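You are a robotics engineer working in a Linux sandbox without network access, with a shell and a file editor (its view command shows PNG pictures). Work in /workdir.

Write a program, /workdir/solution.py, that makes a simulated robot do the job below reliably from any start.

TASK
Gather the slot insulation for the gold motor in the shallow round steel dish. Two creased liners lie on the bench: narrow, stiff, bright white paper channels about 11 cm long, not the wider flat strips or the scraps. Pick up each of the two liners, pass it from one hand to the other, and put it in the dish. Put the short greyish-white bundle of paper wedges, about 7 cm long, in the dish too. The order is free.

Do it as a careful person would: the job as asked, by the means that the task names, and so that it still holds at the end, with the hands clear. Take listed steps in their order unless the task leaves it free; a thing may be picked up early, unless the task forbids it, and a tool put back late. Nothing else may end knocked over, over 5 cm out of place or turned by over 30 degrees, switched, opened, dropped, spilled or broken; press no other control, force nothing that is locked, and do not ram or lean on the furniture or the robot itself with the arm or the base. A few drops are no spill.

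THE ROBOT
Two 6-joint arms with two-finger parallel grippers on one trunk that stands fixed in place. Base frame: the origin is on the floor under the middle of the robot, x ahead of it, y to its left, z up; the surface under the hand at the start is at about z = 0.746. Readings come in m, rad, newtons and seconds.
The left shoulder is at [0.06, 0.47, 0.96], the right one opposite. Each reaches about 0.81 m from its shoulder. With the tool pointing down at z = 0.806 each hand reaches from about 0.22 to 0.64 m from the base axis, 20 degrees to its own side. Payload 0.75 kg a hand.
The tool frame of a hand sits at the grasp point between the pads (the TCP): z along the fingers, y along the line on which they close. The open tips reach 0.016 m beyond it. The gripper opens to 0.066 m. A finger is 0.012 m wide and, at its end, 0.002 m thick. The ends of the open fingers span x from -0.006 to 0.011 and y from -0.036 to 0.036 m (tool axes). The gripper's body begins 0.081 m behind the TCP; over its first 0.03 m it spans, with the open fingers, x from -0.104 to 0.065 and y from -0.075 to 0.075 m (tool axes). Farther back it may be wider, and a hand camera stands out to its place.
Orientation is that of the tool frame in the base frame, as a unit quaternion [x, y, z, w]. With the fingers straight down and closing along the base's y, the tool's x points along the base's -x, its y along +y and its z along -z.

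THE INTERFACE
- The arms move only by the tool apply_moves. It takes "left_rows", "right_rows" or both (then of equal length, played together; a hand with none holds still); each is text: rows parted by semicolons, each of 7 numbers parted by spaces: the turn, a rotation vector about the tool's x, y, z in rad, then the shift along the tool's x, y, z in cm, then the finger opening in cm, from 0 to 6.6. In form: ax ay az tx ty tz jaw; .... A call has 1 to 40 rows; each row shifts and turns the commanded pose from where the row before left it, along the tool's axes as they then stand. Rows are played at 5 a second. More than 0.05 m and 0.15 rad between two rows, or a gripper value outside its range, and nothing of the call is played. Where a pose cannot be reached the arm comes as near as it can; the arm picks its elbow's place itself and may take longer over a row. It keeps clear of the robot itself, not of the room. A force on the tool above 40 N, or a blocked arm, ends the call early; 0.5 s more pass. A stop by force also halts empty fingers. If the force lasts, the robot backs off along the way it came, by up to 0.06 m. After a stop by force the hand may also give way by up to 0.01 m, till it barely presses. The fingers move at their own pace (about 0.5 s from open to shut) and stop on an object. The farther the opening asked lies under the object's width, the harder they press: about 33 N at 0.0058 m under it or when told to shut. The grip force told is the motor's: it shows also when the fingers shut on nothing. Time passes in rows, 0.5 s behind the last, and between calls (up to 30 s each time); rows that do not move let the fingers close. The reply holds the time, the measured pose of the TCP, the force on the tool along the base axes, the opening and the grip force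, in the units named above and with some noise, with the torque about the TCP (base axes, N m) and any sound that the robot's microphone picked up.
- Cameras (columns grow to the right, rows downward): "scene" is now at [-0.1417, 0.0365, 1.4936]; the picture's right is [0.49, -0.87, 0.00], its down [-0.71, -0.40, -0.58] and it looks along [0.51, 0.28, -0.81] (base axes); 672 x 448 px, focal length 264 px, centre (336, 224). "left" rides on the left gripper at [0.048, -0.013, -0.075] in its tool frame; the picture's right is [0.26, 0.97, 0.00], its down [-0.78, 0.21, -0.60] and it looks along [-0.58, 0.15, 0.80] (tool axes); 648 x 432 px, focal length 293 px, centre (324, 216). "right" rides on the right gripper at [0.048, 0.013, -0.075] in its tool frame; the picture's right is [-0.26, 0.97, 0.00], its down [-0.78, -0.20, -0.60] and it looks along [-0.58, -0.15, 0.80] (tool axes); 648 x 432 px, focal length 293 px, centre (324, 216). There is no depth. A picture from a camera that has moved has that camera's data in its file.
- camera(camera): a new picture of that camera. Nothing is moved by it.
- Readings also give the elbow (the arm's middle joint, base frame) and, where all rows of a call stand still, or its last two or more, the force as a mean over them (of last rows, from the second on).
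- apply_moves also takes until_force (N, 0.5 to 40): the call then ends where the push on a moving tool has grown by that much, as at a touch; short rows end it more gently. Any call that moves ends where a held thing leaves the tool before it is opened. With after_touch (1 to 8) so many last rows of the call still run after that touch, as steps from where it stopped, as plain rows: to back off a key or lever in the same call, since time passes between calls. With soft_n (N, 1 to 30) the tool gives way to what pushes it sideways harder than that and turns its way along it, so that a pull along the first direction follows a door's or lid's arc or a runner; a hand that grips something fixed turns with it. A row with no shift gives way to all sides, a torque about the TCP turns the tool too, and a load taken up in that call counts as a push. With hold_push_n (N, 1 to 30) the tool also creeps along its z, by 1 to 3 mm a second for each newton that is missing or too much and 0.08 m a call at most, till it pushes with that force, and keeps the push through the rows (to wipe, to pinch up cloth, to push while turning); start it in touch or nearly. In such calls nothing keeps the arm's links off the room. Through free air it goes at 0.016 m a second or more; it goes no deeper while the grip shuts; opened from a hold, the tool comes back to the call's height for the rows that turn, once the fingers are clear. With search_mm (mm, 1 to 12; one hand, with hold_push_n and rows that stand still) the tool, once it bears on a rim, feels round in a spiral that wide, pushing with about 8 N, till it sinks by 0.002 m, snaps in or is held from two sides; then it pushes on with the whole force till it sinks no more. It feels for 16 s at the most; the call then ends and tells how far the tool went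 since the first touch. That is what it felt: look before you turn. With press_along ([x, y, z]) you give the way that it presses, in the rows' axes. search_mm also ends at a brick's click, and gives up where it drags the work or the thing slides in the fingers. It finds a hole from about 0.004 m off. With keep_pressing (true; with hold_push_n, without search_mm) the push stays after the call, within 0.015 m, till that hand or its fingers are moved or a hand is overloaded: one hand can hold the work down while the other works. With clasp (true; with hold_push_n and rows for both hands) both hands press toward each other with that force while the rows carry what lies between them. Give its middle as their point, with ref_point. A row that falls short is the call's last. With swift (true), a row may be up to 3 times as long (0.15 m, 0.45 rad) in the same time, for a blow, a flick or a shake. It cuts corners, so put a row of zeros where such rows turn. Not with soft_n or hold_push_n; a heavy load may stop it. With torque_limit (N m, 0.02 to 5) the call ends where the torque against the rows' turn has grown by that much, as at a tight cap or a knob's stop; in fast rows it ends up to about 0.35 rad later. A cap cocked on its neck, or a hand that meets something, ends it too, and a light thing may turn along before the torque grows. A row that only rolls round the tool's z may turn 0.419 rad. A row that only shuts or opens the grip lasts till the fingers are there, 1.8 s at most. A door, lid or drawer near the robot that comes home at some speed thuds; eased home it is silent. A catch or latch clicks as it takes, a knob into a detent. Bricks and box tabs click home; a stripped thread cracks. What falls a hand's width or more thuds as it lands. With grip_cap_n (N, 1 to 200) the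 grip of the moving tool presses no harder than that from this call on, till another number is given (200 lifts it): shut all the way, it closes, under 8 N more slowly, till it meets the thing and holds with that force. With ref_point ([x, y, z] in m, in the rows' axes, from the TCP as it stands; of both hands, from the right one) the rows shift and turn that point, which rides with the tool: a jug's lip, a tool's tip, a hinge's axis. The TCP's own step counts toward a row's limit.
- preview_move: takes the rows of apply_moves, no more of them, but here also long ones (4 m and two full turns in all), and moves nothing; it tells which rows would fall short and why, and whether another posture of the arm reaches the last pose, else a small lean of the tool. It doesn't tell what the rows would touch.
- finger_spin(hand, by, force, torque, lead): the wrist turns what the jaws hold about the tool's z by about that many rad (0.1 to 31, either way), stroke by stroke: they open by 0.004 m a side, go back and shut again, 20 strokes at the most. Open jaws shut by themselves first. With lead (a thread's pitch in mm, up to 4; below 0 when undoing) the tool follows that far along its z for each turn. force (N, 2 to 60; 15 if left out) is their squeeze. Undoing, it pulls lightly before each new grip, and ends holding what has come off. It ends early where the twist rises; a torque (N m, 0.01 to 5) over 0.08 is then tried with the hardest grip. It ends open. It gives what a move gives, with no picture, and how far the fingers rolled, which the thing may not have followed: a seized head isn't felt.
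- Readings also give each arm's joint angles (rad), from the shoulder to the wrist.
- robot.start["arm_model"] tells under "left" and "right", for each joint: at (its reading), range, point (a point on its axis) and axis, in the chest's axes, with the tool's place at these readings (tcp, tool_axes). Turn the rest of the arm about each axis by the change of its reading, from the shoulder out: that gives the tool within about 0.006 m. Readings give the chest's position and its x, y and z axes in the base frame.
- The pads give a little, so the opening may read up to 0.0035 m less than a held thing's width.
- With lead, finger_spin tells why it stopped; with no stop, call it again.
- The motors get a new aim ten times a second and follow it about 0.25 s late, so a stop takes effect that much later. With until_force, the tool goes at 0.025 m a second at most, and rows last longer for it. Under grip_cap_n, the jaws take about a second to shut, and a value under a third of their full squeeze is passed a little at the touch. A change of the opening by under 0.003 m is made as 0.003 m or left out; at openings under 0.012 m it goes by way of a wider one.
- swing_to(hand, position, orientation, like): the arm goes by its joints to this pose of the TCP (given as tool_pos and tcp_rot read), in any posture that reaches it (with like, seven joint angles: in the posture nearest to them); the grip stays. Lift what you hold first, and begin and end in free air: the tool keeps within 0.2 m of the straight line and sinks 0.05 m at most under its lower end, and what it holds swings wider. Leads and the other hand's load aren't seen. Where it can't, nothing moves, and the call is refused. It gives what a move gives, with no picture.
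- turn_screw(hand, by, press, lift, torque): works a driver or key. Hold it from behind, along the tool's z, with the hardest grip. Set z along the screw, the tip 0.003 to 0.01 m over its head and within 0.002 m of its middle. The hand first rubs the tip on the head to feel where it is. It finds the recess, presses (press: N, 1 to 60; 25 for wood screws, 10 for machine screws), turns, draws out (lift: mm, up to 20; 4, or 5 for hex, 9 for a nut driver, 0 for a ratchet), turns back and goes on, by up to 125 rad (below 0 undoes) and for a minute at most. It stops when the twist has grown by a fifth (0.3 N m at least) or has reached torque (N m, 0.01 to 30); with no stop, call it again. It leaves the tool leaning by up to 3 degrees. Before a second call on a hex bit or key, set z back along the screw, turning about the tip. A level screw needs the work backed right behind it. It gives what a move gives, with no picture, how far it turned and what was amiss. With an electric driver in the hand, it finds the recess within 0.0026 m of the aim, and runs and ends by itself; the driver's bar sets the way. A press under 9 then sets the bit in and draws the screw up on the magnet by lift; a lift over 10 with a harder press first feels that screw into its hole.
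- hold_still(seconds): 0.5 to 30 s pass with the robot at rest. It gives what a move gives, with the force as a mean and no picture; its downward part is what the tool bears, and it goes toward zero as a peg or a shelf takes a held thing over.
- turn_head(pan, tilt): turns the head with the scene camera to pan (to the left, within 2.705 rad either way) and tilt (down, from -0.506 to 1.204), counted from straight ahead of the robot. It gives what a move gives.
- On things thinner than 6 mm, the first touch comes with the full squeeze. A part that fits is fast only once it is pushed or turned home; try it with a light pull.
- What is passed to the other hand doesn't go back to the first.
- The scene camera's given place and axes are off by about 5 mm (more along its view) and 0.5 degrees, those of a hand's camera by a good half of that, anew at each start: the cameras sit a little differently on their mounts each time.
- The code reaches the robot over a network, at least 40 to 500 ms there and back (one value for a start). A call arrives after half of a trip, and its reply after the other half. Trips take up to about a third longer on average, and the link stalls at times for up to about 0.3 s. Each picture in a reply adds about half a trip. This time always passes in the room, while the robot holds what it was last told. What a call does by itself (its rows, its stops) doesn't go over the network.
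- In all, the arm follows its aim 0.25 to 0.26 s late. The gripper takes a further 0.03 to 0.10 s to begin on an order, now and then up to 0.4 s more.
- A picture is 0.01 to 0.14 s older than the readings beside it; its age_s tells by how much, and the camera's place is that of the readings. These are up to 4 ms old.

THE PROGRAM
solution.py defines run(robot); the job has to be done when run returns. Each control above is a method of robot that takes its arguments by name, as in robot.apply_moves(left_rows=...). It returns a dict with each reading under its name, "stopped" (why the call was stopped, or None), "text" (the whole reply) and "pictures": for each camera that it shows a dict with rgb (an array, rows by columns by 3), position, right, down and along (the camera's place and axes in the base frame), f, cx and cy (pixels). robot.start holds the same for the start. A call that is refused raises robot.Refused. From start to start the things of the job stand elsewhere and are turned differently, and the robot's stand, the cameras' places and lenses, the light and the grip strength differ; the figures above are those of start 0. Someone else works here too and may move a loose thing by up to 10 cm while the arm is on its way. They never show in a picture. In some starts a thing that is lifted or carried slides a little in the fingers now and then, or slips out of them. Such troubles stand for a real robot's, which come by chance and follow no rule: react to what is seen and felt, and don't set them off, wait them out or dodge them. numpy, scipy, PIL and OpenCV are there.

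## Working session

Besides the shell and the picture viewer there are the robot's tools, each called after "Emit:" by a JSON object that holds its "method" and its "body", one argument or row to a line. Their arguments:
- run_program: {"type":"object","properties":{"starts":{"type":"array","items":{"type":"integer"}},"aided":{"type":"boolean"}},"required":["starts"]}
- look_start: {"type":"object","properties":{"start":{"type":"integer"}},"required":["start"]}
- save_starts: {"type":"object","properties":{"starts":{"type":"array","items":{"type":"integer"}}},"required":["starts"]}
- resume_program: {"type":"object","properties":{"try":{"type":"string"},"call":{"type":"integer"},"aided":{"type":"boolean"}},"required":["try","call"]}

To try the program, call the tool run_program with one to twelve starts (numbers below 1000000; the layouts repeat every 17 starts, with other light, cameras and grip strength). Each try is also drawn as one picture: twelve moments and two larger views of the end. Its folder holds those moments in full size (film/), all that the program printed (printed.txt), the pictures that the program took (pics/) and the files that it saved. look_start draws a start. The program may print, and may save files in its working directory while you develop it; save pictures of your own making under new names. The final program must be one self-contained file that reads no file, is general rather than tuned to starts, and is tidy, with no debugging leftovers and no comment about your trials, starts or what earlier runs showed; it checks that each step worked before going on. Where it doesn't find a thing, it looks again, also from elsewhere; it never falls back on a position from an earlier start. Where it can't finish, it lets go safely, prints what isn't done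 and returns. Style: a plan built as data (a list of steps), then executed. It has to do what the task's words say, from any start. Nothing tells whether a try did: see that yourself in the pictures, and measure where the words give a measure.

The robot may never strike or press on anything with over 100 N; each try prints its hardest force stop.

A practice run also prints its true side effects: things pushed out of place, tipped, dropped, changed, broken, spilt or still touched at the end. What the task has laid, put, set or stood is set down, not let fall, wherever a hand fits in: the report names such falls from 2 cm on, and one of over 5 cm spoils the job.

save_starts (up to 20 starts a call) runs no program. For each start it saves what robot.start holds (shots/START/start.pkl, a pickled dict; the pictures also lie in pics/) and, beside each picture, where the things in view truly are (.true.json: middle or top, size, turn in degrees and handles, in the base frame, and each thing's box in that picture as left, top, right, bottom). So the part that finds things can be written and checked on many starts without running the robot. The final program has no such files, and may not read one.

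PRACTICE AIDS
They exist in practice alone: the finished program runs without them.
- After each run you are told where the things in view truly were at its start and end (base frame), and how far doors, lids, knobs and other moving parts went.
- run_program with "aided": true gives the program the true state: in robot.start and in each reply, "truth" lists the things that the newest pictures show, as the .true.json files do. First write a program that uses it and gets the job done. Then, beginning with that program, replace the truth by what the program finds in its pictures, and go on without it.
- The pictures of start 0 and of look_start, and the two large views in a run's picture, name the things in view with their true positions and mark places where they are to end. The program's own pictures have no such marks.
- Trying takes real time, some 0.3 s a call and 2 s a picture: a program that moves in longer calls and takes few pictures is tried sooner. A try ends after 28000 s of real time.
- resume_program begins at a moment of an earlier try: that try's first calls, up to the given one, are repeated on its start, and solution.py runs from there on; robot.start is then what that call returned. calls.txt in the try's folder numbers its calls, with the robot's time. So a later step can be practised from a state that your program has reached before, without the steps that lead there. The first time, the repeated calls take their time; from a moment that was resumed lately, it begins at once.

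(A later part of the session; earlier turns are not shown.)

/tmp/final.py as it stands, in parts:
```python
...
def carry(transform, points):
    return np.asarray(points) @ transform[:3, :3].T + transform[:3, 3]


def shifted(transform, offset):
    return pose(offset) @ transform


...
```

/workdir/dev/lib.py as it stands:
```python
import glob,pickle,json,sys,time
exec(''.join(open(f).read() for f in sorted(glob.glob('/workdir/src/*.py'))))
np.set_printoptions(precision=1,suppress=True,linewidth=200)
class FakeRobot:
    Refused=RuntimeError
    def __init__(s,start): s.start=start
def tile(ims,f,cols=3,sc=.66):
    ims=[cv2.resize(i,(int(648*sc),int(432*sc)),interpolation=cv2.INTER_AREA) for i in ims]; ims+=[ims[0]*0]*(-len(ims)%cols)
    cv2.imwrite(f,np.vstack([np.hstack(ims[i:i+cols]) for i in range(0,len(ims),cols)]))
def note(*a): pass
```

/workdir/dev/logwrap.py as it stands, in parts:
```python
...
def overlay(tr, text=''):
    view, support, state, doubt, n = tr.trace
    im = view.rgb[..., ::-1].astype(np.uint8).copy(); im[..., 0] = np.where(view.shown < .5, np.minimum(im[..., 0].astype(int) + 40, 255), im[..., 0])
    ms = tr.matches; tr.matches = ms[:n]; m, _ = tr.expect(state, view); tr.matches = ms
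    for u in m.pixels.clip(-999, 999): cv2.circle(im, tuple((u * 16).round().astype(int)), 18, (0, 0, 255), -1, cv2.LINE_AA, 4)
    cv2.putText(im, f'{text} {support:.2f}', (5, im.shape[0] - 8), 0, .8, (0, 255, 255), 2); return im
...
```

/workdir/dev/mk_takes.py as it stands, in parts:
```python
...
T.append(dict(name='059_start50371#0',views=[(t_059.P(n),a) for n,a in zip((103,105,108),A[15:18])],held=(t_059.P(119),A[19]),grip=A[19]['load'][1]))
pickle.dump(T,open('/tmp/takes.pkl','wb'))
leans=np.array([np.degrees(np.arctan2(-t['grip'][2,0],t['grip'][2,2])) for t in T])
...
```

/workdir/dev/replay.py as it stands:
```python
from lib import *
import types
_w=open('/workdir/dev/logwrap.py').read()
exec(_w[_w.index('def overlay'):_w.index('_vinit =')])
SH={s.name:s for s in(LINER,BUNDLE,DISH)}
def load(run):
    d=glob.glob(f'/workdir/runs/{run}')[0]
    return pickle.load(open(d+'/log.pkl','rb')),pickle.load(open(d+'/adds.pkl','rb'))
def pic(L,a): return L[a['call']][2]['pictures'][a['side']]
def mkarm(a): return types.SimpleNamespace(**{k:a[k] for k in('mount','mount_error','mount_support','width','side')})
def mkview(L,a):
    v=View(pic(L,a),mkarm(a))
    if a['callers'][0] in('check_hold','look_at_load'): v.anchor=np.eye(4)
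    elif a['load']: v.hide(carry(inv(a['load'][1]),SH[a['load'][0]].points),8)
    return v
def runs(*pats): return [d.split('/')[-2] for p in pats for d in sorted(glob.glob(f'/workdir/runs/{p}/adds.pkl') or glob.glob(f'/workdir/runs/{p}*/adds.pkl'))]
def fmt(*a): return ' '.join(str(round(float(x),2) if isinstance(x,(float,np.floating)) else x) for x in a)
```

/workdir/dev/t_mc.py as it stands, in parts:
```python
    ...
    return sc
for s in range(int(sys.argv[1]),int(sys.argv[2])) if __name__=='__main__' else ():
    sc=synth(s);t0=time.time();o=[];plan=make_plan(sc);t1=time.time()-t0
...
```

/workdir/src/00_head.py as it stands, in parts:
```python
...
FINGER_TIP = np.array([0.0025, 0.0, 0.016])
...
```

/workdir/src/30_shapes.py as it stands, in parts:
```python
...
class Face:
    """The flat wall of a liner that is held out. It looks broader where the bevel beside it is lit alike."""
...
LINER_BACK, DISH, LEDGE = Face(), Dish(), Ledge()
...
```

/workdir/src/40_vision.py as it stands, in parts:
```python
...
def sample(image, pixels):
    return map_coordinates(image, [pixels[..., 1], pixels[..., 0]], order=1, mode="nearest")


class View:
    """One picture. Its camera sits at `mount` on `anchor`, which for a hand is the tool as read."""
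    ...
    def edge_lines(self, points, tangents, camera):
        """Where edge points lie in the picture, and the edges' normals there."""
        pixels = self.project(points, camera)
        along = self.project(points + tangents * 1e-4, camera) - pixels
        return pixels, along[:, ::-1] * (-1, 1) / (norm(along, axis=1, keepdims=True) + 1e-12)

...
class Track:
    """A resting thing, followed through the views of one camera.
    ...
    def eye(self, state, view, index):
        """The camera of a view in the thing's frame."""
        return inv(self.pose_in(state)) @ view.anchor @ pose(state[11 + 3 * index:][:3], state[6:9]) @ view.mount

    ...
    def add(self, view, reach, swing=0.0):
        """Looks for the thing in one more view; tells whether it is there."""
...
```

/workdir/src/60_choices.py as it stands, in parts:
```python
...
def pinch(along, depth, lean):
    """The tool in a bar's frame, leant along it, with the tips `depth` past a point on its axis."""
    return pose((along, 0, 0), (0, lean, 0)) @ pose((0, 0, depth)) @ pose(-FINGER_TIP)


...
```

```bash
cd /workdir; cat > dev/t_truth.py <<'E'
from replay import *
from multiprocessing import Pool
T=pickle.load(open('/tmp/takes.pkl','rb'))
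def model(m):
    H=.056;z=.0037;o=-.0073*m;c=.005*m;b=.0073*m
    segs=[((-H,o,-z),(H,o,-z),16),((-H,c,-z),(H,c,-z),12),((H,o,-z),(H,c,-z),8),((H,o,z),(H,c,z),8),((-H,o,-z),(-H,c,-z),6),((0,b,-.0015),(H,b,-.0015),6)]
    P=[];Tn=[]
    for a,e,n in segs:
        a,e=np.array(a),np.array(e);P.append(a+np.linspace(.08,.95,n)[:,None]*(e-a));Tn.append(np.tile(e-a,(n,1)))
    return np.vstack(P),np.vstack(Tn)
def par(g):
    along,_,depth=carry(g,FINGER_TIP);lean=np.arctan2(-g[2,0],g[2,2]);return np.array([along,depth,lean])
def one(i):
    t=T[i];p,a=t['held'];v=View(p,mkarm(a))
    g=cv2.GaussianBlur(v.rgb.mean(axis=2),(0,0),1.0);gy,gx=np.gradient(np.log(g+15))
    p0=par(t['grip'])
    def score(q,m,sh=((0,0),)):
        grip=shifted(pinch(q[0],0,q[2]),(0,q[3],q[1]));P,Tn=M[m];px,n=v.edge_lines(P,Tn,grip@v.mount)
        s=sample(v.shown,px)>.5
        line=px[None]+np.array([-1.2,0,1.2])[:,None,None]*n
        r=(np.abs(sample(gx,line)*n[:,0]+sample(gy,line)*n[:,1])-np.abs(sample(gx,line)*n[:,1]-sample(gy,line)*n[:,0]))*np.array([.7,1,.7])[:,None]
        return (np.tanh(r.max(axis=0)/.035)*s).sum()/max(s.sum(),40),px
    M={m:model(m) for m in(-1,1)}
    C=[]
    for m in M:
        for da in np.arange(-.022,.0221,.002):
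            for dd in np.arange(-.008,.0081,.001):
                for dl in(-.05,0,.05):
                    q=np.r_[p0+(da,dd,dl),0];C.append((score(q,m)[0],m,q))
    C.sort(key=lambda c:-c[0]);best=(-1,)
    rng=np.random.default_rng(0)
    for s,m,q in C[:14]:
        for k in range(160):
            q2=q+rng.normal(size=4)*(.0015,.0006,.015,.0004)*(1 if k<80 else .4);s2=score(q2,m)[0]
            if s2>s and abs(q2[3])<.0015:s,q=s2,q2
        if s>best[0]:best=(s,m,q)
    s,m,q=best;im=v.rgb[...,::-1].astype(np.uint8).copy()
    im=cv2.resize(im[0:260,150:500],None,fx=2,fy=2,interpolation=cv2.INTER_CUBIC)
    for u in (score(q,m)[1]-(150,0))*2+.5: cv2.circle(im,tuple((u*16).round().astype(int)),24,(0,0,255),-1,cv2.LINE_AA,4)
    cv2.putText(im,f'{i} {s:.2f} {(q[0]-p0[0])*1e3:.0f} {(q[1]-p0[1])*1e3:.0f}',(5,510),0,1.2,(0,255,255),2);cv2.imwrite(f'/tmp/tr{i}.jpg',im)
    return s,m,q,p0
if __name__=='__main__':
    with Pool(2) as p:R=p.map(one,range(len(T)))
    pickle.dump(R,open('/tmp/truth.pkl','wb'))
    D=np.array([r[2][:3]-r[3] for r in R])*(1e3,1e3,57.3)
    print(np.percentile(D,[0,5,25,50,75,95,100],axis=0).T,np.percentile([r[0]*100 for r in R],[0,5,25,50]))
    for i,(r,d) in enumerate(zip(R,D)):
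        if abs(d[0])>5 or abs(d[1])>3:print(i,T[i]['name'],round(r[0],2),r[1],d,round(np.degrees(r[3][2])))
E
time python3 dev/t_truth.py
```

```text
[[-11.4  -6.5  -1.5   0.2   2.3   8.7  24.9]
 [ -8.3  -4.6  -1.6  -0.5   0.8   4.8   6.9]
 [ -4.8  -2.6  -0.1   0.8   1.9   3.7   7.7]] [59.1 69.7 78.1 82.5]
0 027_start10009#17 0.79 1 [16.4 -7.4  2.6] -41
1 027_start214#9 0.79 -1 [-1.5  3.2  2.2] -41
4 027_start223#36 0.88 1 [ 5.2 -4.5  1.1] -46
5 027_start258#17 0.81 -1 [ 3.7 -4.9  3.1] -36
7 027_start272#17 0.7 1 [-3.5  3.6 -0.5] -32
11 028_start10009#17 0.75 -1 [ 1.5  3.4 -0.8] -41
13 028_start204#20 0.92 -1 [-9.5  2.8 -1. ] -46
19 028_start213#20 0.82 -1 [10.  -6.7  4.4] -36
20 028_start215#9 0.74 1 [ 5.4 -1.8  0.3] -36
23 029_start3001#17 0.73 1 [-9.1  5.5 -0.6] -20
27 030_start3002#20 0.82 -1 [ 3.7 -3.3  2.2] -36
28 031_start10009#17 0.81 1 [ 6.4 -0.8 -1.8] -41
34 034_start10009#17 0.73 1 [ 5.7 -0.4 -1.1] -41
36 034_start3005#9 0.87 1 [10.5 -1.3  4.5] -24
42 035_start4002#9 0.62 -1 [-10.6   2.5   3.7] -15
43 035_start4002#24 0.59 -1 [-10.4   3.5   2.7] -15
48 035_start4005#9 0.81 1 [ 8.9 -2.5  3.2] -36
53 035_start4007#20 0.85 -1 [3.3 3.9 1.8] -28
54 035_start4008#9 0.9 1 [ 7.5 -3.4  0.6] -24
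55 035_start4008#20 0.77 -1 [-2.8  3.9 -3.3] -33
58 036_start4009#29 0.88 -1 [ 6.  -2.9  2.4] -28
64 037_start4010#20 0.85 1 [6.8 5.2 7.7] -32
65 037_start4011#9 0.75 -1 [-3.8  4.  -2.3] -28
66 037_start4011#20 0.83 1 [ 8.8 -0.6  3.8] -24
67 037_start4012#9 0.9 -1 [ 6.3 -4.7  1.3] -20
68 037_start4012#20 0.8 1 [23.1 -8.3  1.2] -36
73 037_start4015#9 0.74 -1 [ 5.2  0.8 -2. ] -20
78 037_start4017#20 0.81 1 [-4.6  5.1 -2.8] -21
81 037_start4019#9 0.84 1 [-5.8  4.9 -2.9] -28
82 037_start4019#20 0.89 1 [-6.2  4.  -2.8] -32
87 038_start395967#9 0.77 1 [-11.4   6.9  -2.7] -20
88 038_start395967#20 0.78 -1 [-6.7 -3.2  2.7] -46
89 038_start4012#9 0.72 -1 [ 5.5 -4.5  1.7] -20
99 038_start797829#17 0.88 1 [ 8.6 -2.6  1. ] -46
100 038_start797829#36 0.88 -1 [24.9 -0.6 -0.8] -46
105 038_start987131#9 0.85 1 [-2.4  4.4  0. ] -20
107 039_start281161#9 0.84 -1 [-4.7  3.6 -1.4] -32
119 039_start61234#9 0.86 -1 [ 9.5 -7.7  2.1] -20
124 039_start700501#20 0.83 1 [ 0.7  3.8 -2.9] -15
134 046_start63872#36 0.83 1 [ 5.8 -4.   3.5] -36
141 047_start420106#32 0.83 1 [-2.3  3.8 -1.9] -28
144 047_start7#9 0.8 -1 [-4.8  6.4 -3.2] -16
145 047_start7#24 0.79 -1 [-2.8  5.2 -2.9] -15
152 048_start63872#65 0.78 1 [ 3.8 -3.2  2. ] -36
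153 048_start7#17 0.67 -1 [-9.9  2.5  5.5] -16
155 049_start420106#25 0.72 -1 [ 2.4 -6.8  1.2] -29
159 049_start7#13 0.85 -1 [ 2.1 -3.2  4.4] -15
160 049_start7#35 0.92 -1 [-4.8  6.5 -3.7] -15
161 050_start223#33 0.92 1 [ 9.3 -5.2  2.1] -46
166 050_start3001#17 0.69 1 [-8.4  5.8 -1.5] -20
167 050_start3001#36 0.81 -1 [ 0.5 -3.5  0.4] -20
168 050_start420106#17 0.76 1 [-8.7  5.5 -2.4] -27
174 058_start272#17 0.65 1 [-6.4  4.6 -0.1] -28
175 058_start272#36 0.78 1 [-6.6  3.6 -1.5] -32
176 058_start296#17 0.73 -1 [-0.5 -6.8 -0.5] -24
182 064_start214361#9 0.83 -1 [ 5.3 -1.1  3.7] -36
188 059_start50371#0 0.85 1 [15.6 -8.2 -0.1] -41
real	0m55.256s
user	1m46.413s
sys	0m0.863s
```

```bash
cd /workdir; python3 - <<'E'
import cv2,numpy as np
ids=[0,68,188,19,100,161,119,87,13,36,160,168]
ims=[cv2.resize(cv2.imread(f'/tmp/tr{i}.jpg'),None,fx=.6,fy=.6,interpolation=cv2.INTER_AREA) for i in ids]
cv2.imwrite('pics/v.png',np.vstack([np.hstack(ims[i:i+4]) for i in range(0,12,4)]))
E
```

```text
(no output)
```

View /workdir/pics/v.png

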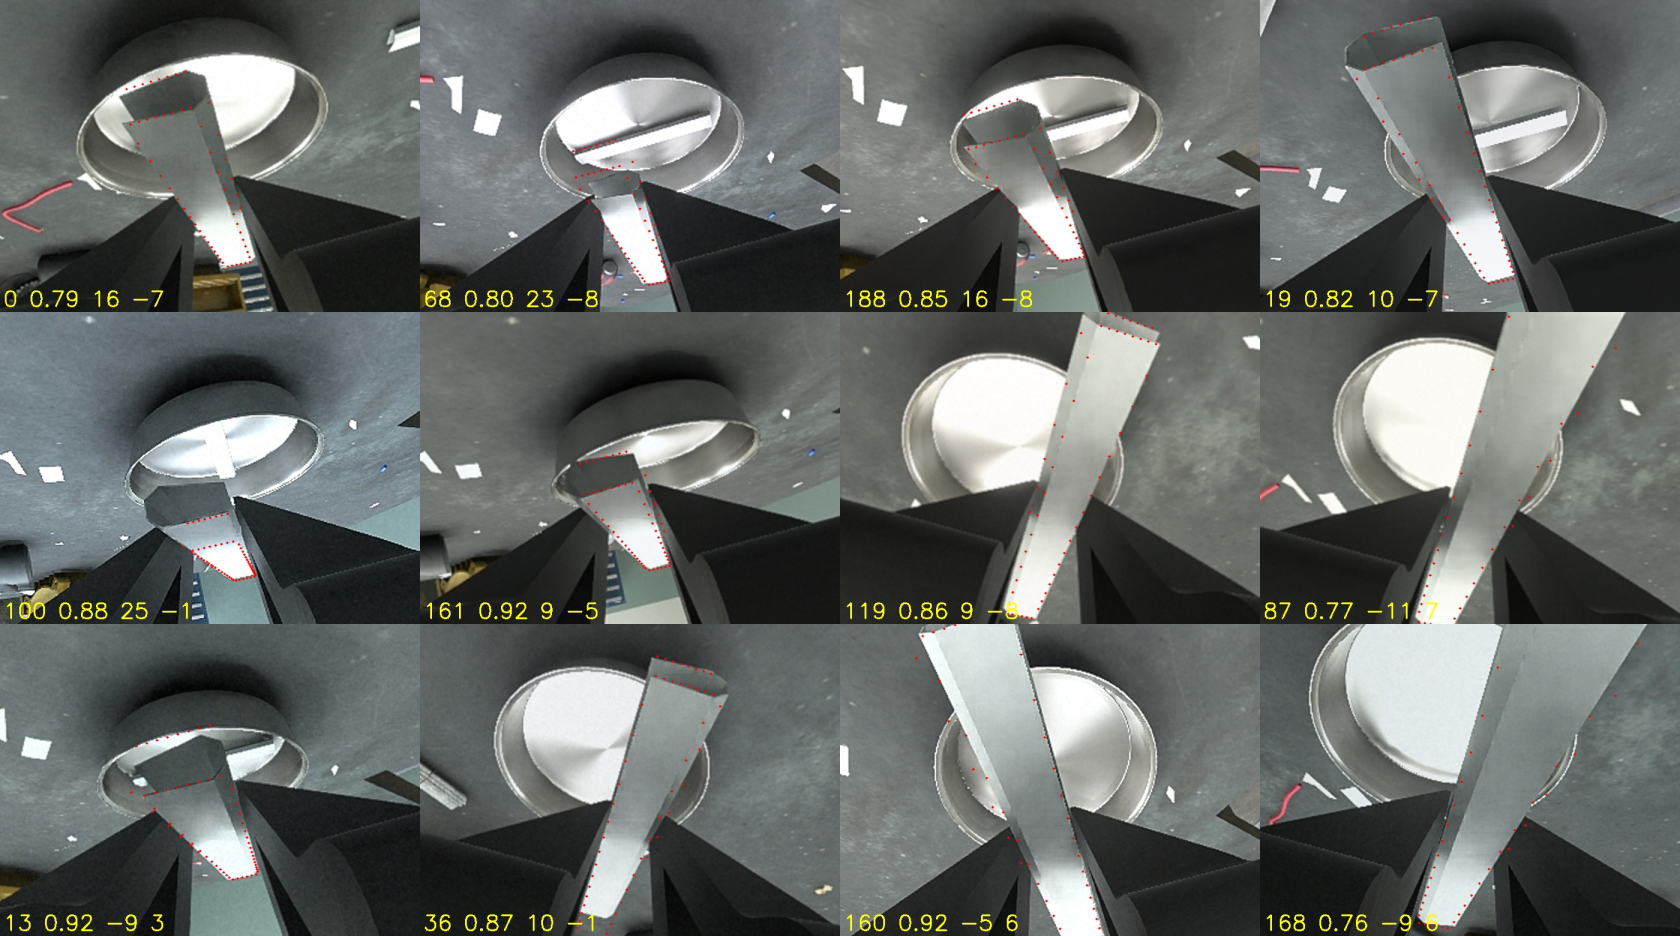

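```bash
cd /workdir; cat > dev/t_chan.py <<'E'
from replay import *
import lib
from multiprocessing import Pool
T=pickle.load(open('/tmp/takes.pkl','rb'));TR=pickle.load(open('/tmp/truth.pkl','rb'))
mode=sys.argv[1]
def par(g):
    along,y,depth=carry(g,FINGER_TIP);lean=np.arctan2(-g[2,0],g[2,2]);return np.array([along,depth,lean,y])
if mode=='far':
    def outline(self, eye):
        sides = [(x, y, -1) for y in (-1, 1) for x in np.linspace(-0.9, 0.9, 16)]
        walls = [(-1, -1), (1, -1)] + [(1, 1)] * int(eye[0] - self.half[0] > -0.3 * eye[2])
        ends = [(x, y, z) for x, z in walls for y in np.linspace(-0.6, 0.6, 8)]
        return (sides + ends) * self.half, np.repeat(np.eye(3)[:2], (32, len(ends)), axis=0), np.minimum(np.arange(32+len(ends)) // 16,2)
    Face.outline=outline
def one(i):
    t=T[i];a=t['views'][0][1];t0=time.process_time()
    tr=Track(LINER_BACK,a['guess'],(0.02,)*3,(0.07,)*3);S=[];ims=[];G=[]
    V=[View(p,mkarm(a)) for p,a in t['views']]
    for v,(p,a) in zip(V,t['views']):
        s=tr.add(v,*a['args'][0]);S.append(tr.support*(1 if s else -1));ims.append(overlay(tr,str(i))[:300,160:490]);G.append(par(inv(tr.pose)@V[-1].anchor@tr.skew))
    cv2.imwrite(f'/tmp/{mode}{i}.jpg',np.hstack(ims))
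    return np.array(S),np.array(G),tr.state[10],time.process_time()-t0
if __name__=='__main__':
    ids=list(map(int,sys.argv[2:])) or range(len(T))
    with Pool(2) as p:R=p.map(one,ids)
    if len(sys.argv)==2:pickle.dump(R,open(f'/tmp/{mode}.pkl','wb'))
    B=pickle.load(open('/tmp/old.pkl','rb'))
    print('support',np.percentile([r[0]*100 for r in R],[0,5,25,50],axis=0).T,'time',np.mean([r[3] for r in R]))
    for i,r in zip(ids,R):
        d=(r[1]-B[i][1][-1])*(1e3,1e3,57.3,1e3)
        if abs(d[-1,0])>4 or abs(d[-1,1])>2.5 or i in(0,68,188) or r[0].min()<.65:print(i,T[i]['name'],r[0]*100,d[-1],'2nd',d[1,:2],'sz',round(r[2]*100),'held',(TR[i][2][:2]-TR[i][3][:2])*1e3)
E
export OMP_NUM_THREADS=1 OPENBLAS_NUM_THREADS=1; time python3 dev/t_chan.py old; time python3 dev/t_chan.py far
```

```text
support [[ 67.8  90.   94.5  97.3]
 [-40.1  83.8  92.1  95.5]
 [-46.5  77.9  83.6  87.4]] time 5.41352597842328
0 027_start10009#17 [95.4 97.4 88.2] [0. 0. 0. 0.] 2nd [0.2 0.6] sz -8 held [16.4 -7.4]
20 028_start215#9 [ 67.8 -40.1 -46.5] [0. 0. 0. 0.] 2nd [0. 0.] sz 2 held [ 5.4 -1.8]
68 037_start4012#20 [98.9 99.2 98.6] [0. 0. 0. 0.] 2nd [-0.3  0.9] sz -9 held [23.1 -8.3]
188 059_start50371#0 [97.  96.7 77.5] [0. 0. 0. 0.] 2nd [-2.6  4.5] sz 3 held [15.6 -8.2]
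Still running in the background as job /tmp/bash_jobs.1000/541ece476616 (pid 16267).
real	9m8.306s
user	17m1.077s
sys	0m3.095s
```

```bash
cd /workdir; python3 - <<'E'
import cv2,numpy as np
cv2.imwrite('pics/v.png',np.vstack([cv2.resize(cv2.imread(f'/tmp/old{i}.jpg')[30:],None,fx=1.6,fy=1.6,interpolation=cv2.INTER_CUBIC) for i in (0,68)]))
E
grep -B9 -A1 "#20" runs/037_start4012/notes.txt;grep -B9 -A1 "#17" runs/027_start10009/notes.txt
```

```text
 77 #16 liner ok 0.75 d [ -0.2 -24.6  -0.9] r [-0.6  1.6  1.9] skew [-0.1 -0.2 -1. ] sz [0.  2.1] play [0.  0.  0.1]
 79 #17 liner ok 0.81 d [ -8.2 -37.3   1.2] r [-2.1  0.3  1.2] skew [ 2.4 -3.2 -3.2] sz [ 0.  -5.1] play [-0.  -0.3  0.7]
 82 #18 liner ok 0.81 d [ -6.3 -30.6   1.1] r [-2.4  1.8  0.7] skew [ 2.2 -0.6 -3.5] sz [ 0.1 -2. ] play [-0.6 -0.  -1.2]
 86 take [0.9 0.7 0.8] [-0.2  0.2 -0.2]
 87 closed right 14.1 15.4
 90 travel left arch 0.0 off [-0.3  1.8  2. ] [  0.2 -95.9  92.6   0.2  92.9  -0.2]
 91 187s put_in_dish right 0
 92 travel right arch 0.08 off [0.6 0.8 4.3] [ 53.8 -53.8  81.3  -4.7  26.1   7.5]
 93 #19 dish ok 0.98 d [ 7.6  2.1 -2.5] r [ 0.4 -0.3  0. ] skew [ 2.3  0.9 -2. ] sz [ 0.  -1.8] play [ 0.  0. -0.]
 94 #20 liner ok 0.64 d [-1.6  0.1  2.1] r [0.6 1.6 0.7] skew [-0. -0. -0.] sz [-0.   0.5] play [ 0.  -1.1 -0.2]
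 96 #21 dish ok 0.93 d [ 3.7  6.6 -1.6] r [ 0.8 -0.2 -0. ] skew [ 1.   0.5 -3.7] sz [ 0.1 -1.6] play [ 0.1 -0.1  0. ]
 62 #13 liner ok 0.93 d [ 13.7 -14.8  -3.2] r [ 1.   2.4 -1.3] skew [-0.2 -0.6  0.8] sz [-0.   1.6] play [0. 0. 0.]
 64 #14 liner ok 0.94 d [ 14.6 -13.6  -5.1] r [ 2.8  2.3 -0.4] skew [-0.4 -0.5  2.2] sz [-0.   0.9] play [-0.1  0.2  0. ]
 66 #15 liner ok 0.83 d [17.  -7.4 -3.9] r [ 1.9  3.  -1.6] skew [-2.   1.4  2.1] sz [0.  3.9] play [-0.3 -0.2 -1.2]
 68 take [-0.1  0.   1.2] [ 0.  -0.1  0.2]
 69 closed right 14.1 16.6
 73 travel left arch 0.0 off [0.5 0.4 2.7] [ 45.8 -95.6  92.1   0.   93.2  -0.2]
 74 150s put_in_dish right 1
 75 travel right arch 0.0 off [-0.1  0.6 -1.4] [-19.3 -52.5  86.6  -1.1  14.9   1.7]
 76 #16 dish ok 0.84 d [-22.    9.2   6.1] r [ 0.  -0.2  0. ] skew [-0.3 -1.6  0.2] sz [0.3 1.1] play [-0.  -0.   0.1]
 77 #17 liner ok 0.8 d [-1.7  0.1  1.2] r [-1.5  1.7  1. ] skew [-0. -0. -0.] sz [-0.  -0.3] play [ 0.  -1.2 -0.1]
 79 #18 dish ok 0.98 d [-21.2   7.9   6.1] r [-0.1  0.1  0. ] skew [ 0.  -1.8  0.5] sz [0.5 2. ] play [ 0.2  0.  -0. ]
```

View /workdir/pics/v.png

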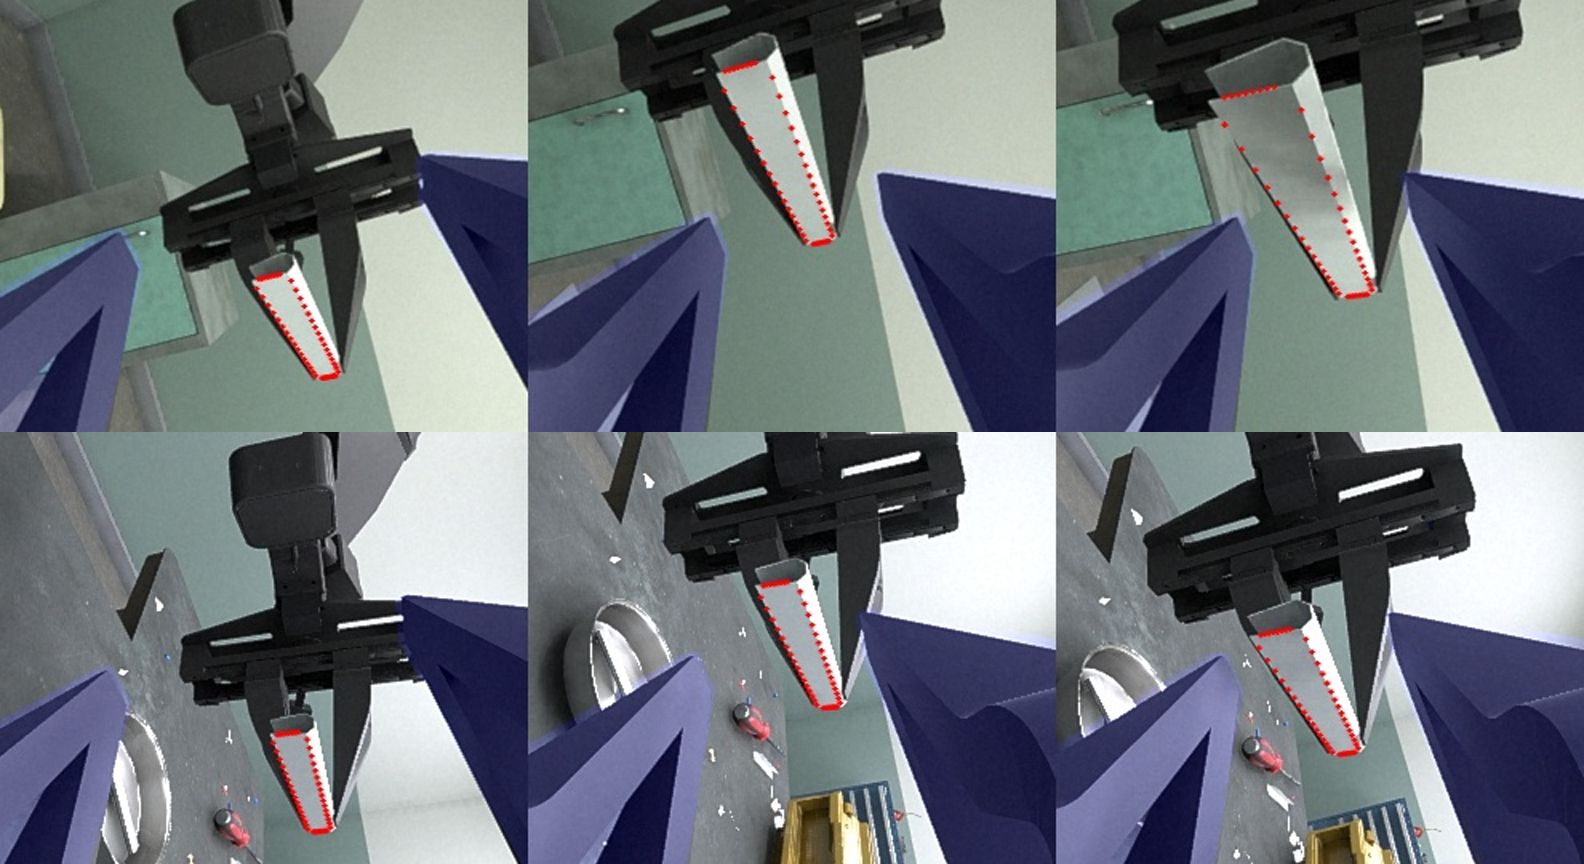

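```bash
cat /tmp/bash_jobs.1000/541ece476616/stdout | tail -n +8
```

```text
support [[72.7 86.8 92.6 95.1]
 [73.  81.9 89.4 92.6]
 [62.4 74.4 81.  85.6]] time 5.682364979179894
0 027_start10009#17 [93.1 95.3 87.5] [ 0.7 -0.4  0.1 -0. ] 2nd [0.3 0.6] sz -9 held [16.4 -7.4]
2 027_start214#24 [85.2 85.1 78.7] [ 8.6 -1.8 -0.6  0.6] 2nd [ 6.6 -3.1] sz -4 held [ 2.5 -0.8]
13 028_start204#20 [97.3 95.3 85.4] [ 4.5 -1.   0.6  2.3] 2nd [ 5.1 -0.9] sz -9 held [-9.5  2.8]
19 028_start213#20 [95.  92.2 82.9] [ 2.9 -2.5  1.4  1.1] 2nd [ 2.9 -3.3] sz -7 held [10.  -6.7]
20 028_start215#9 [72.7 94.3 82.1] [ 20.  -20.7   9.   -6.9] 2nd [ 20.9 -21. ] sz -10 held [ 5.4 -1.8]
46 035_start4004#9 [93.8 95.9 80.5] [ 4.4 -3.4  2.3  1.2] 2nd [ 4.5 -4.2] sz -6 held [-0.2  0.9]
48 035_start4005#9 [92.5 88.1 85.4] [ 5.1 -0.8  0.5  0.7] 2nd [ 6.1 -3.3] sz -9 held [ 8.9 -2.5]
49 035_start4005#20 [93.4 84.5 72.8] [ 4.7 -2.7  1.6  1. ] 2nd [ 3.9 -5.1] sz -7 held [ 4.9 -2.1]
50 035_start4006#9 [82.4 79.7 75.6] [ 5.9 -2.1 -0.2  0.5] 2nd [4.3 0.3] sz -4 held [ 0.1 -0.6]
57 036_start4009#9 [93.8 89.4 85.2] [-2.9  3.2 -2.1 -0.5] 2nd [-1.5 -0.2] sz -9 held [-2.   0.7]
66 037_start4011#20 [93.8 96.  82.4] [ 9.7 -4.5  0.1 -1.1] 2nd [10.1 -4.9] sz -5 held [ 8.8 -0.6]
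68 037_start4012#20 [95.2 94.  95.2] [ 4.3 -2.8  0.6  0.6] 2nd [ 4.3 -1.9] sz -9 held [23.1 -8.3]
71 037_start4014#9 [89.7 90.6 78.2] [ 4.8 -0.3 -1.6 -0.1] 2nd [ 6.1 -2.2] sz -5 held [ 1. -0.]
79 037_start4018#9 [96.5 80.7 81. ] [ 2.5 -3.8  1.1 -1.5] 2nd [ 2.5 -3.9] sz -6 held [-0.1 -0.3]
86 038_start287862#20 [86.6 86.1 71.7] [ 3.9 -2.5  1.3 -0.8] 2nd [ 1.9 -4. ] sz -1 held [ 3.2 -1.6]
124 039_start700501#20 [96.4 92.2 86.5] [ 4.8 -1.9 -0.9 -0.3] 2nd [ 6.6 -3.6] sz -5 held [0.7 3.8]
133 046_start63872#17 [95.6 97.2 74.3] [ 4.6 -2.7  1.6  0.9] 2nd [ 7.  -4.9] sz -5 held [ 2.9 -2. ]
134 046_start63872#36 [93.1 96.2 82.1] [ 8.7 -5.9  3.2  3.4] 2nd [11.3 -8.5] sz -7 held [ 5.8 -4. ]
138 047_start272#36 [93.8 89.6 81.2] [-5.3  2.  -1.2  0.9] 2nd [-3.8 -0.9] sz -10 held [-3.5 -0.3]
142 047_start63872#17 [95.7 95.6 75.7] [ 4.8 -2.8  1.7  1.3] 2nd [ 6.8 -4.9] sz -4 held [ 3.  -1.3]
147 047_start700501#20 [92.2 95.2 87.1] [ 6.4 -2.7 -0.4 -0.4] 2nd [ 8.2 -5. ] sz -4 held [ 4.5 -2.3]
151 048_start63872#28 [95.3 95.7 79.8] [ 4.3 -2.6  1.5  0.4] 2nd [ 4.6 -2.8] sz -4 held [ 2.5 -1.9]
152 048_start63872#65 [96.6 98.7 95. ] [ 4.  -2.6  1.6  2.8] 2nd [ 4.  -2.9] sz -7 held [ 3.8 -3.2]
156 049_start420106#55 [95.6 95.7 86.3] [ 5.4 -1.6 -0.4 -0.2] 2nd [ 8.7 -5.7] sz -7 held [ 4.2 -2.4]
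158 049_start63872#62 [95.6 92.1 91.1] [ 4.  -2.6  1.6  2.7] 2nd [ 4.8 -2.9] sz -7 held [ 3.2 -2.3]
159 049_start7#13 [90.7 96.7 82.7] [ 3.4 -3.3  1.5  0.3] 2nd [ 2.8 -2.8] sz -4 held [ 2.1 -3.2]
161 050_start223#33 [92.6 89.8 82.6] [ 4.5 -1.4  0.5  0.7] 2nd [ 8.3 -3.6] sz -3 held [ 9.3 -5.2]
165 050_start296#36 [87.8 88.7 89.7] [-3.2  3.3 -2.1  0.8] 2nd [-1.1 -0.9] sz -6 held [-0.4 -1.1]
183 064_start214361#20 [81.1 81.4 62.4] [ 0.2 -0.2  0.1  0.1] 2nd [-4.2  2.9] sz 16 held [ 3.2 -2.9]
188 059_start50371#0 [91.6 94.6 86.3] [18.3 -7.7  2.   4.8] 2nd [18.7 -6.8] sz -10 held [15.6 -8.2]
```

```bash
cd /workdir; cat > dev/t_cmp.py <<'E'
import pickle,sys,numpy as np
np.set_printoptions(precision=1,suppress=True,linewidth=200)
TR=pickle.load(open('/tmp/truth.pkl','rb'));B=pickle.load(open('/tmp/old.pkl','rb'))
H=np.array([(t[2][:2]-t[3][:2])*1e3 for t in TR]);ok=np.array([t[0]>.8 and t[3][2]<-.4 and i>82 and i!=100 for i,t in enumerate(TR)])
for m in sys.argv[1:]:
    R=pickle.load(open(f'/tmp/{m}.pkl','rb'))
    D=np.array([(r[1][-1]-b[1][-1])[:2]*1e3 for r,b in zip(R,B)])
    print(m,ok.sum(),np.percentile((H-D)[ok],[0,10,50,90,100],axis=0).T.ravel(),'sz',np.percentile([r[2]*100 for r in R],[0,5,25,50,75,90,95,100]))
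E
python3 dev/t_cmp.py old far; python3 - <<'E'
import cv2,numpy as np
cv2.imwrite('pics/v.png',np.vstack([np.hstack([cv2.imread(f'/tmp/{m}{i}.jpg') for m in ('old','far')]) for i in (183,2,50,46)]))
E
```

```text
old 53 [-4.7 -2.2  0.7  4.8 15.6 -8.2 -2.7 -1.1  1.3  3.8] sz [-10.5  -9.2  -8.   -7.   -5.2  -2.6   8.5  15.7]
far 53 [-5.7 -3.  -0.8  2.6  6.  -4.5 -1.7  0.1  1.9  4. ] sz [-11.4  -9.6  -8.   -6.7  -5.1  -3.9  -2.1  17.2]
```

View /workdir/pics/v.png

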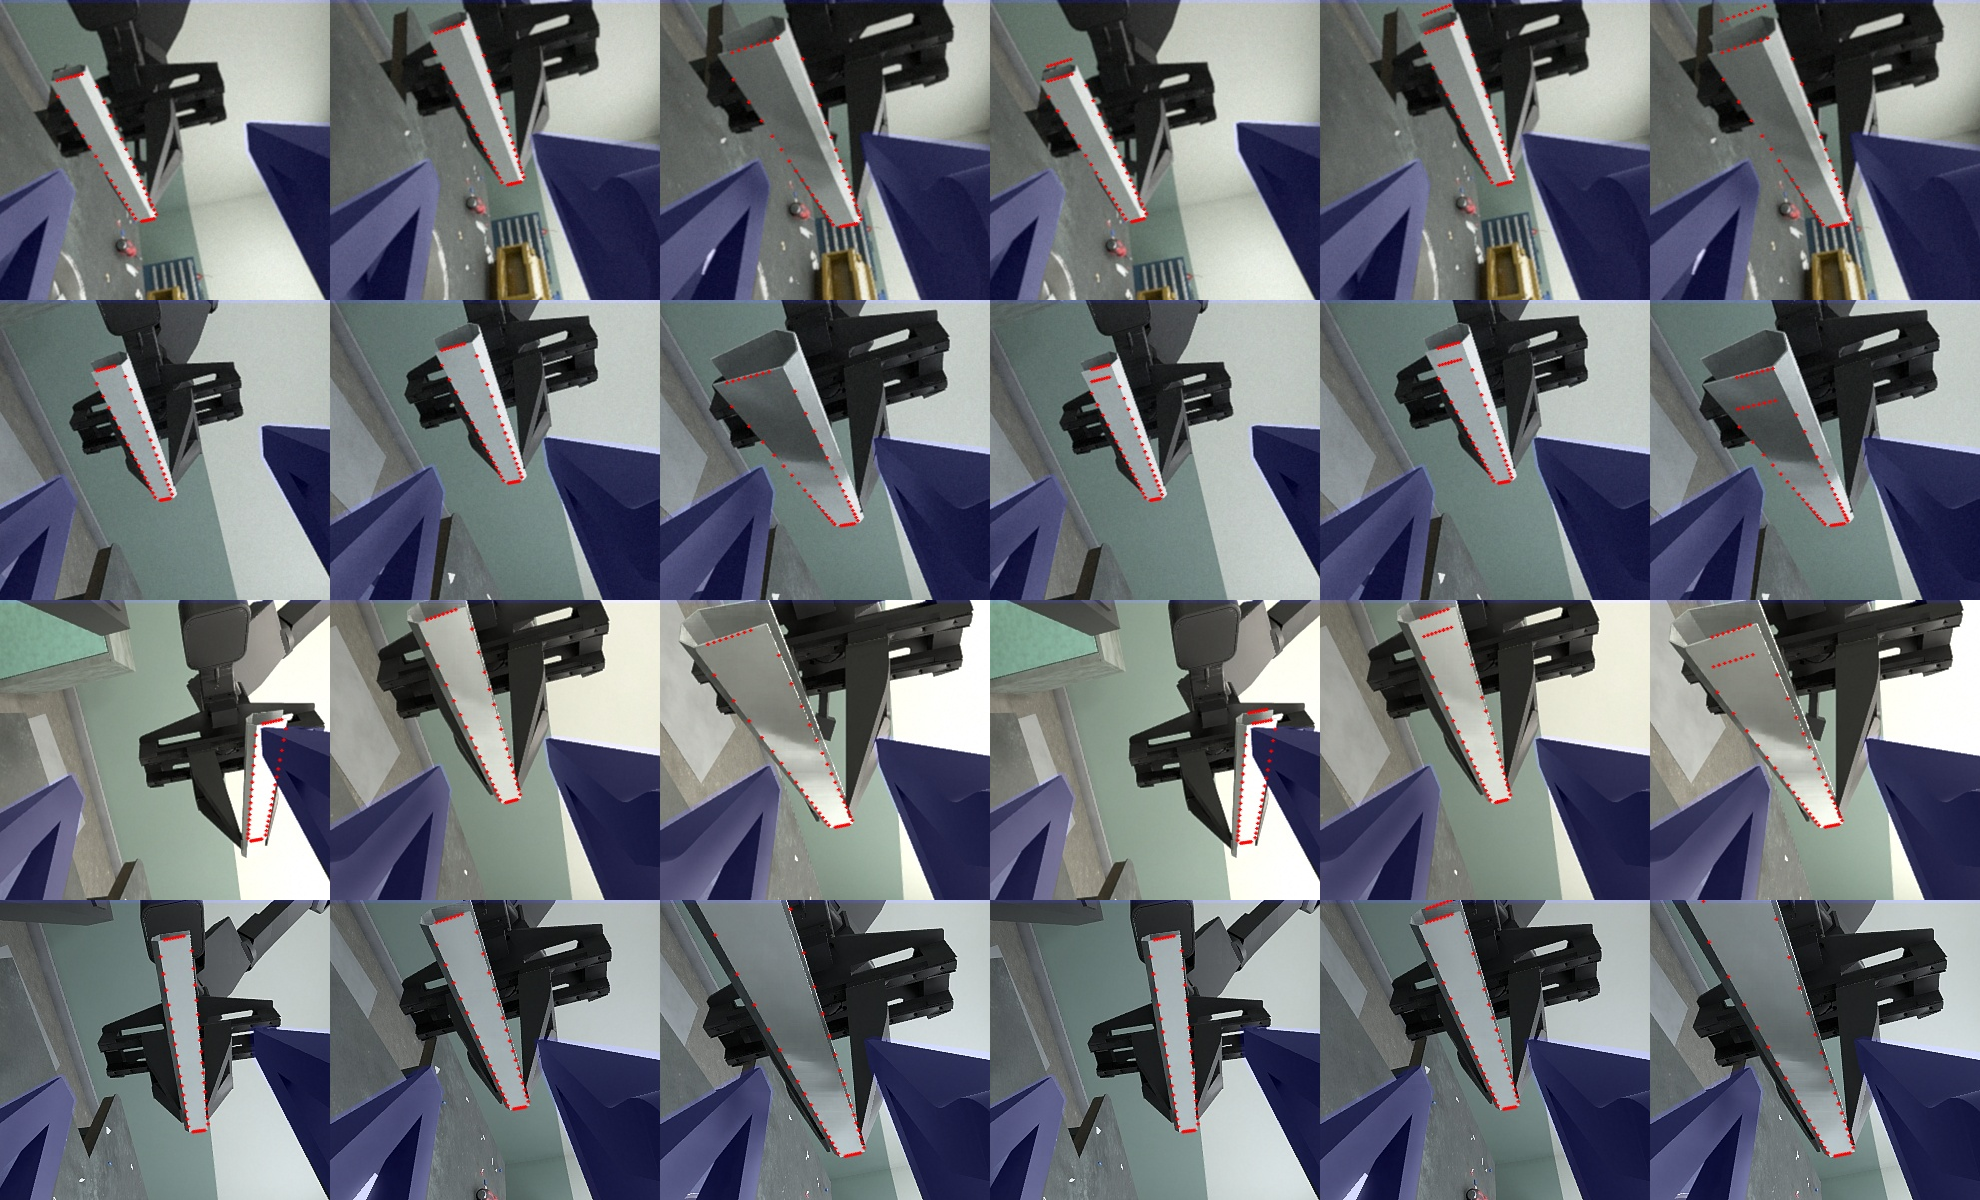

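```bash
cd /workdir; python3 - <<'E'
s=open('dev/t_chan.py').read()
s=s.replace("def one(i):","""if mode.startswith('f5'):
    Face.half=np.array([0.114, 0.013, float(mode[3:])/1e4]) / 2
    def outline(self, eye):
        sides = [(x, y, -1) for y in (-1, 1) for x in np.linspace(-0.9, 0.9, 16)]
        walls = [(-1, -1, 8), (1, -1, 8)] + [(1, 1, 5)] * int(eye[0] - self.half[0] > -0.3 * eye[2])
        ends = [(x, y, z) for x, z, n in walls for y in np.linspace(-0.6, 0.6, n)]
        return (sides + ends) * self.half, np.repeat(np.eye(3)[:2], (32, len(ends)), axis=0), np.minimum(np.arange(32+len(ends)) // 16,2)
    Face.outline=outline
    Track.sized=lambda self,state,points: points*(1+state[[9,10,9]])
def one(i):""")
s=s.replace("or r[0].min()<.65:","or r[0].min()<.65 or len(ids)<50:")
open('dev/t_chan.py','w').write(s)
E
export OMP_NUM_THREADS=1 OPENBLAS_NUM_THREADS=1; for m in f5_74 f5_68; do python3 dev/t_chan.py $m 2 50 183 188 20 66 134 46 79 13 124 57 165 147; done
```

```text
support [[68.4 76.4 90.3 93.9]
 [78.  80.7 87.2 94.5]
 [64.9 71.9 81.1 84.8]] time 5.382990516285715
2 027_start214#24 [97.9 97.  85.3] [ 1.6 -1.4  0.6  0.6] 2nd [ 4.2 -6.7] sz -5 held [ 2.5 -0.8]
50 035_start4006#9 [80.8 78.  75.7] [ 6.  -2.3 -0.2  0.5] 2nd [ 4.8 -0.3] sz -4 held [ 0.1 -0.6]
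183 064_start214361#20 [85.3 85.8 64.9] [-0.5  1.  -0.2 -0.2] 2nd [-5.7  4.8] sz 15 held [ 3.2 -2.9]
188 059_start50371#0 [93.5 96.6 87.7] [20.8 -9.6  2.5  5.6] 2nd [20.9 -8.9] sz -7 held [15.6 -8.2]
20 028_start215#9 [68.4 95.8 92.1] [ 27.4 -23.4   9.1  -6.3] 2nd [ 28.  -23.9] sz -6 held [ 5.4 -1.8]
66 037_start4011#20 [94.1 96.6 81.3] [ 9.1 -4.1 -0.3 -0.9] 2nd [10.4 -5.3] sz -5 held [ 8.8 -0.6]
134 046_start63872#36 [97.1 93.8 76.9] [ 6.2 -4.2  2.3  1.2] 2nd [ 5.7 -3.3] sz 14 held [ 5.8 -4. ]
46 035_start4004#9 [93.6 97.6 81.6] [ 4.4 -3.7  2.4  1.3] 2nd [ 5.  -4.8] sz -5 held [-0.2  0.9]
79 037_start4018#9 [96.9 82.2 84.9] [ 2.8 -4.4  1.3 -1.6] 2nd [ 2.8 -4.5] sz -5 held [-0.1 -0.3]
13 028_start204#20 [98.3 96.4 85. ] [ 7.6 -2.5  1.   2.8] 2nd [ 8.4 -3. ] sz -6 held [-9.5  2.8]
124 039_start700501#20 [96.6 91.6 85.7] [ 4.8 -2.2 -0.7 -0.3] 2nd [ 8.5 -6.1] sz -4 held [0.7 3.8]
57 036_start4009#9 [94.6 85.7 81. ] [ 0.  -0.3 -0.   0. ] 2nd [-0.9 -1.3] sz -7 held [-2.   0.7]
165 050_start296#36 [90.  91.3 84.7] [-0.1 -0.1 -0.1  0.2] 2nd [ 0.2 -2.7] sz -4 held [-0.4 -1.1]
147 047_start700501#20 [90.9 95.3 86.9] [ 6.6 -3.2 -0.3 -0.4] 2nd [ 8.5 -5.5] sz -3 held [ 4.5 -2.3]
support [[64.6 75.6 91.3 94.2]
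 [83.3 85.  90.7 95.7]
 [70.2 76.1 81.1 85.1]] time 5.578033968500001
2 027_start214#24 [96.9 97.6 86.4] [ 1.4 -0.9  0.5  0.5] 2nd [ 1.8 -4. ] sz -6 held [ 2.5 -0.8]
50 035_start4006#9 [81.6 90.6 83.3] [-0.4  0.4 -0.2 -0.2] 2nd [-1.2  2.2] sz -8 held [ 0.1 -0.6]
183 064_start214361#20 [85.2 86.  70.2] [ 2.  -0.9  1.   0.5] 2nd [-5.8  5.2] sz 19 held [ 3.2 -2.9]
188 059_start50371#0 [94.6 97.2 85.7] [19.2 -8.2  2.1  5.1] 2nd [19.6 -7.5] sz -9 held [15.6 -8.2]
20 028_start215#9 [64.6 95.9 91.7] [ 26.4 -22.4   8.7  -6.6] 2nd [ 26.9 -22.8] sz -7 held [ 5.4 -1.8]
66 037_start4011#20 [93.7 95.8 84.7] [ 9.8 -4.6  0.2 -1.1] 2nd [ 9.9 -4.7] sz -5 held [ 8.8 -0.6]
134 046_start63872#36 [97.9 95.7 79.3] [ 5.  -3.   1.9  1. ] 2nd [ 3.5 -1.2] sz 12 held [ 5.8 -4. ]
46 035_start4004#9 [93.8 97.8 80.4] [ 4.4 -3.3  2.3  1.1] 2nd [ 4.2 -3.8] sz -6 held [-0.2  0.9]
79 037_start4018#9 [96.5 83.3 83.4] [ 2.5 -3.7  1.1 -1.4] 2nd [ 2.5 -3.8] sz -5 held [-0.1 -0.3]
13 028_start204#20 [98.8 98.5 86. ] [ 5.3 -1.4  0.7  2.3] 2nd [ 5.6 -1.3] sz -7 held [-9.5  2.8]
124 039_start700501#20 [96.6 92.2 86.4] [ 4.7 -1.7 -0.9 -0.3] 2nd [ 6.4 -3.3] sz -5 held [0.7 3.8]
57 036_start4009#9 [94.9 87.7 80.1] [-0.5  0.6 -0.4 -0.1] 2nd [-1.4 -0.3] sz -8 held [-2.   0.7]
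165 050_start296#36 [91.1 90.9 85.5] [-0.2  0.3 -0.1  0.2] 2nd [-0.4 -1.6] sz -4 held [-0.4 -1.1]
147 047_start700501#20 [91.8 95.9 86.5] [ 6.5 -2.7 -0.3 -0.3] 2nd [ 7.7 -4.3] sz -4 held [ 4.5 -2.3]
```

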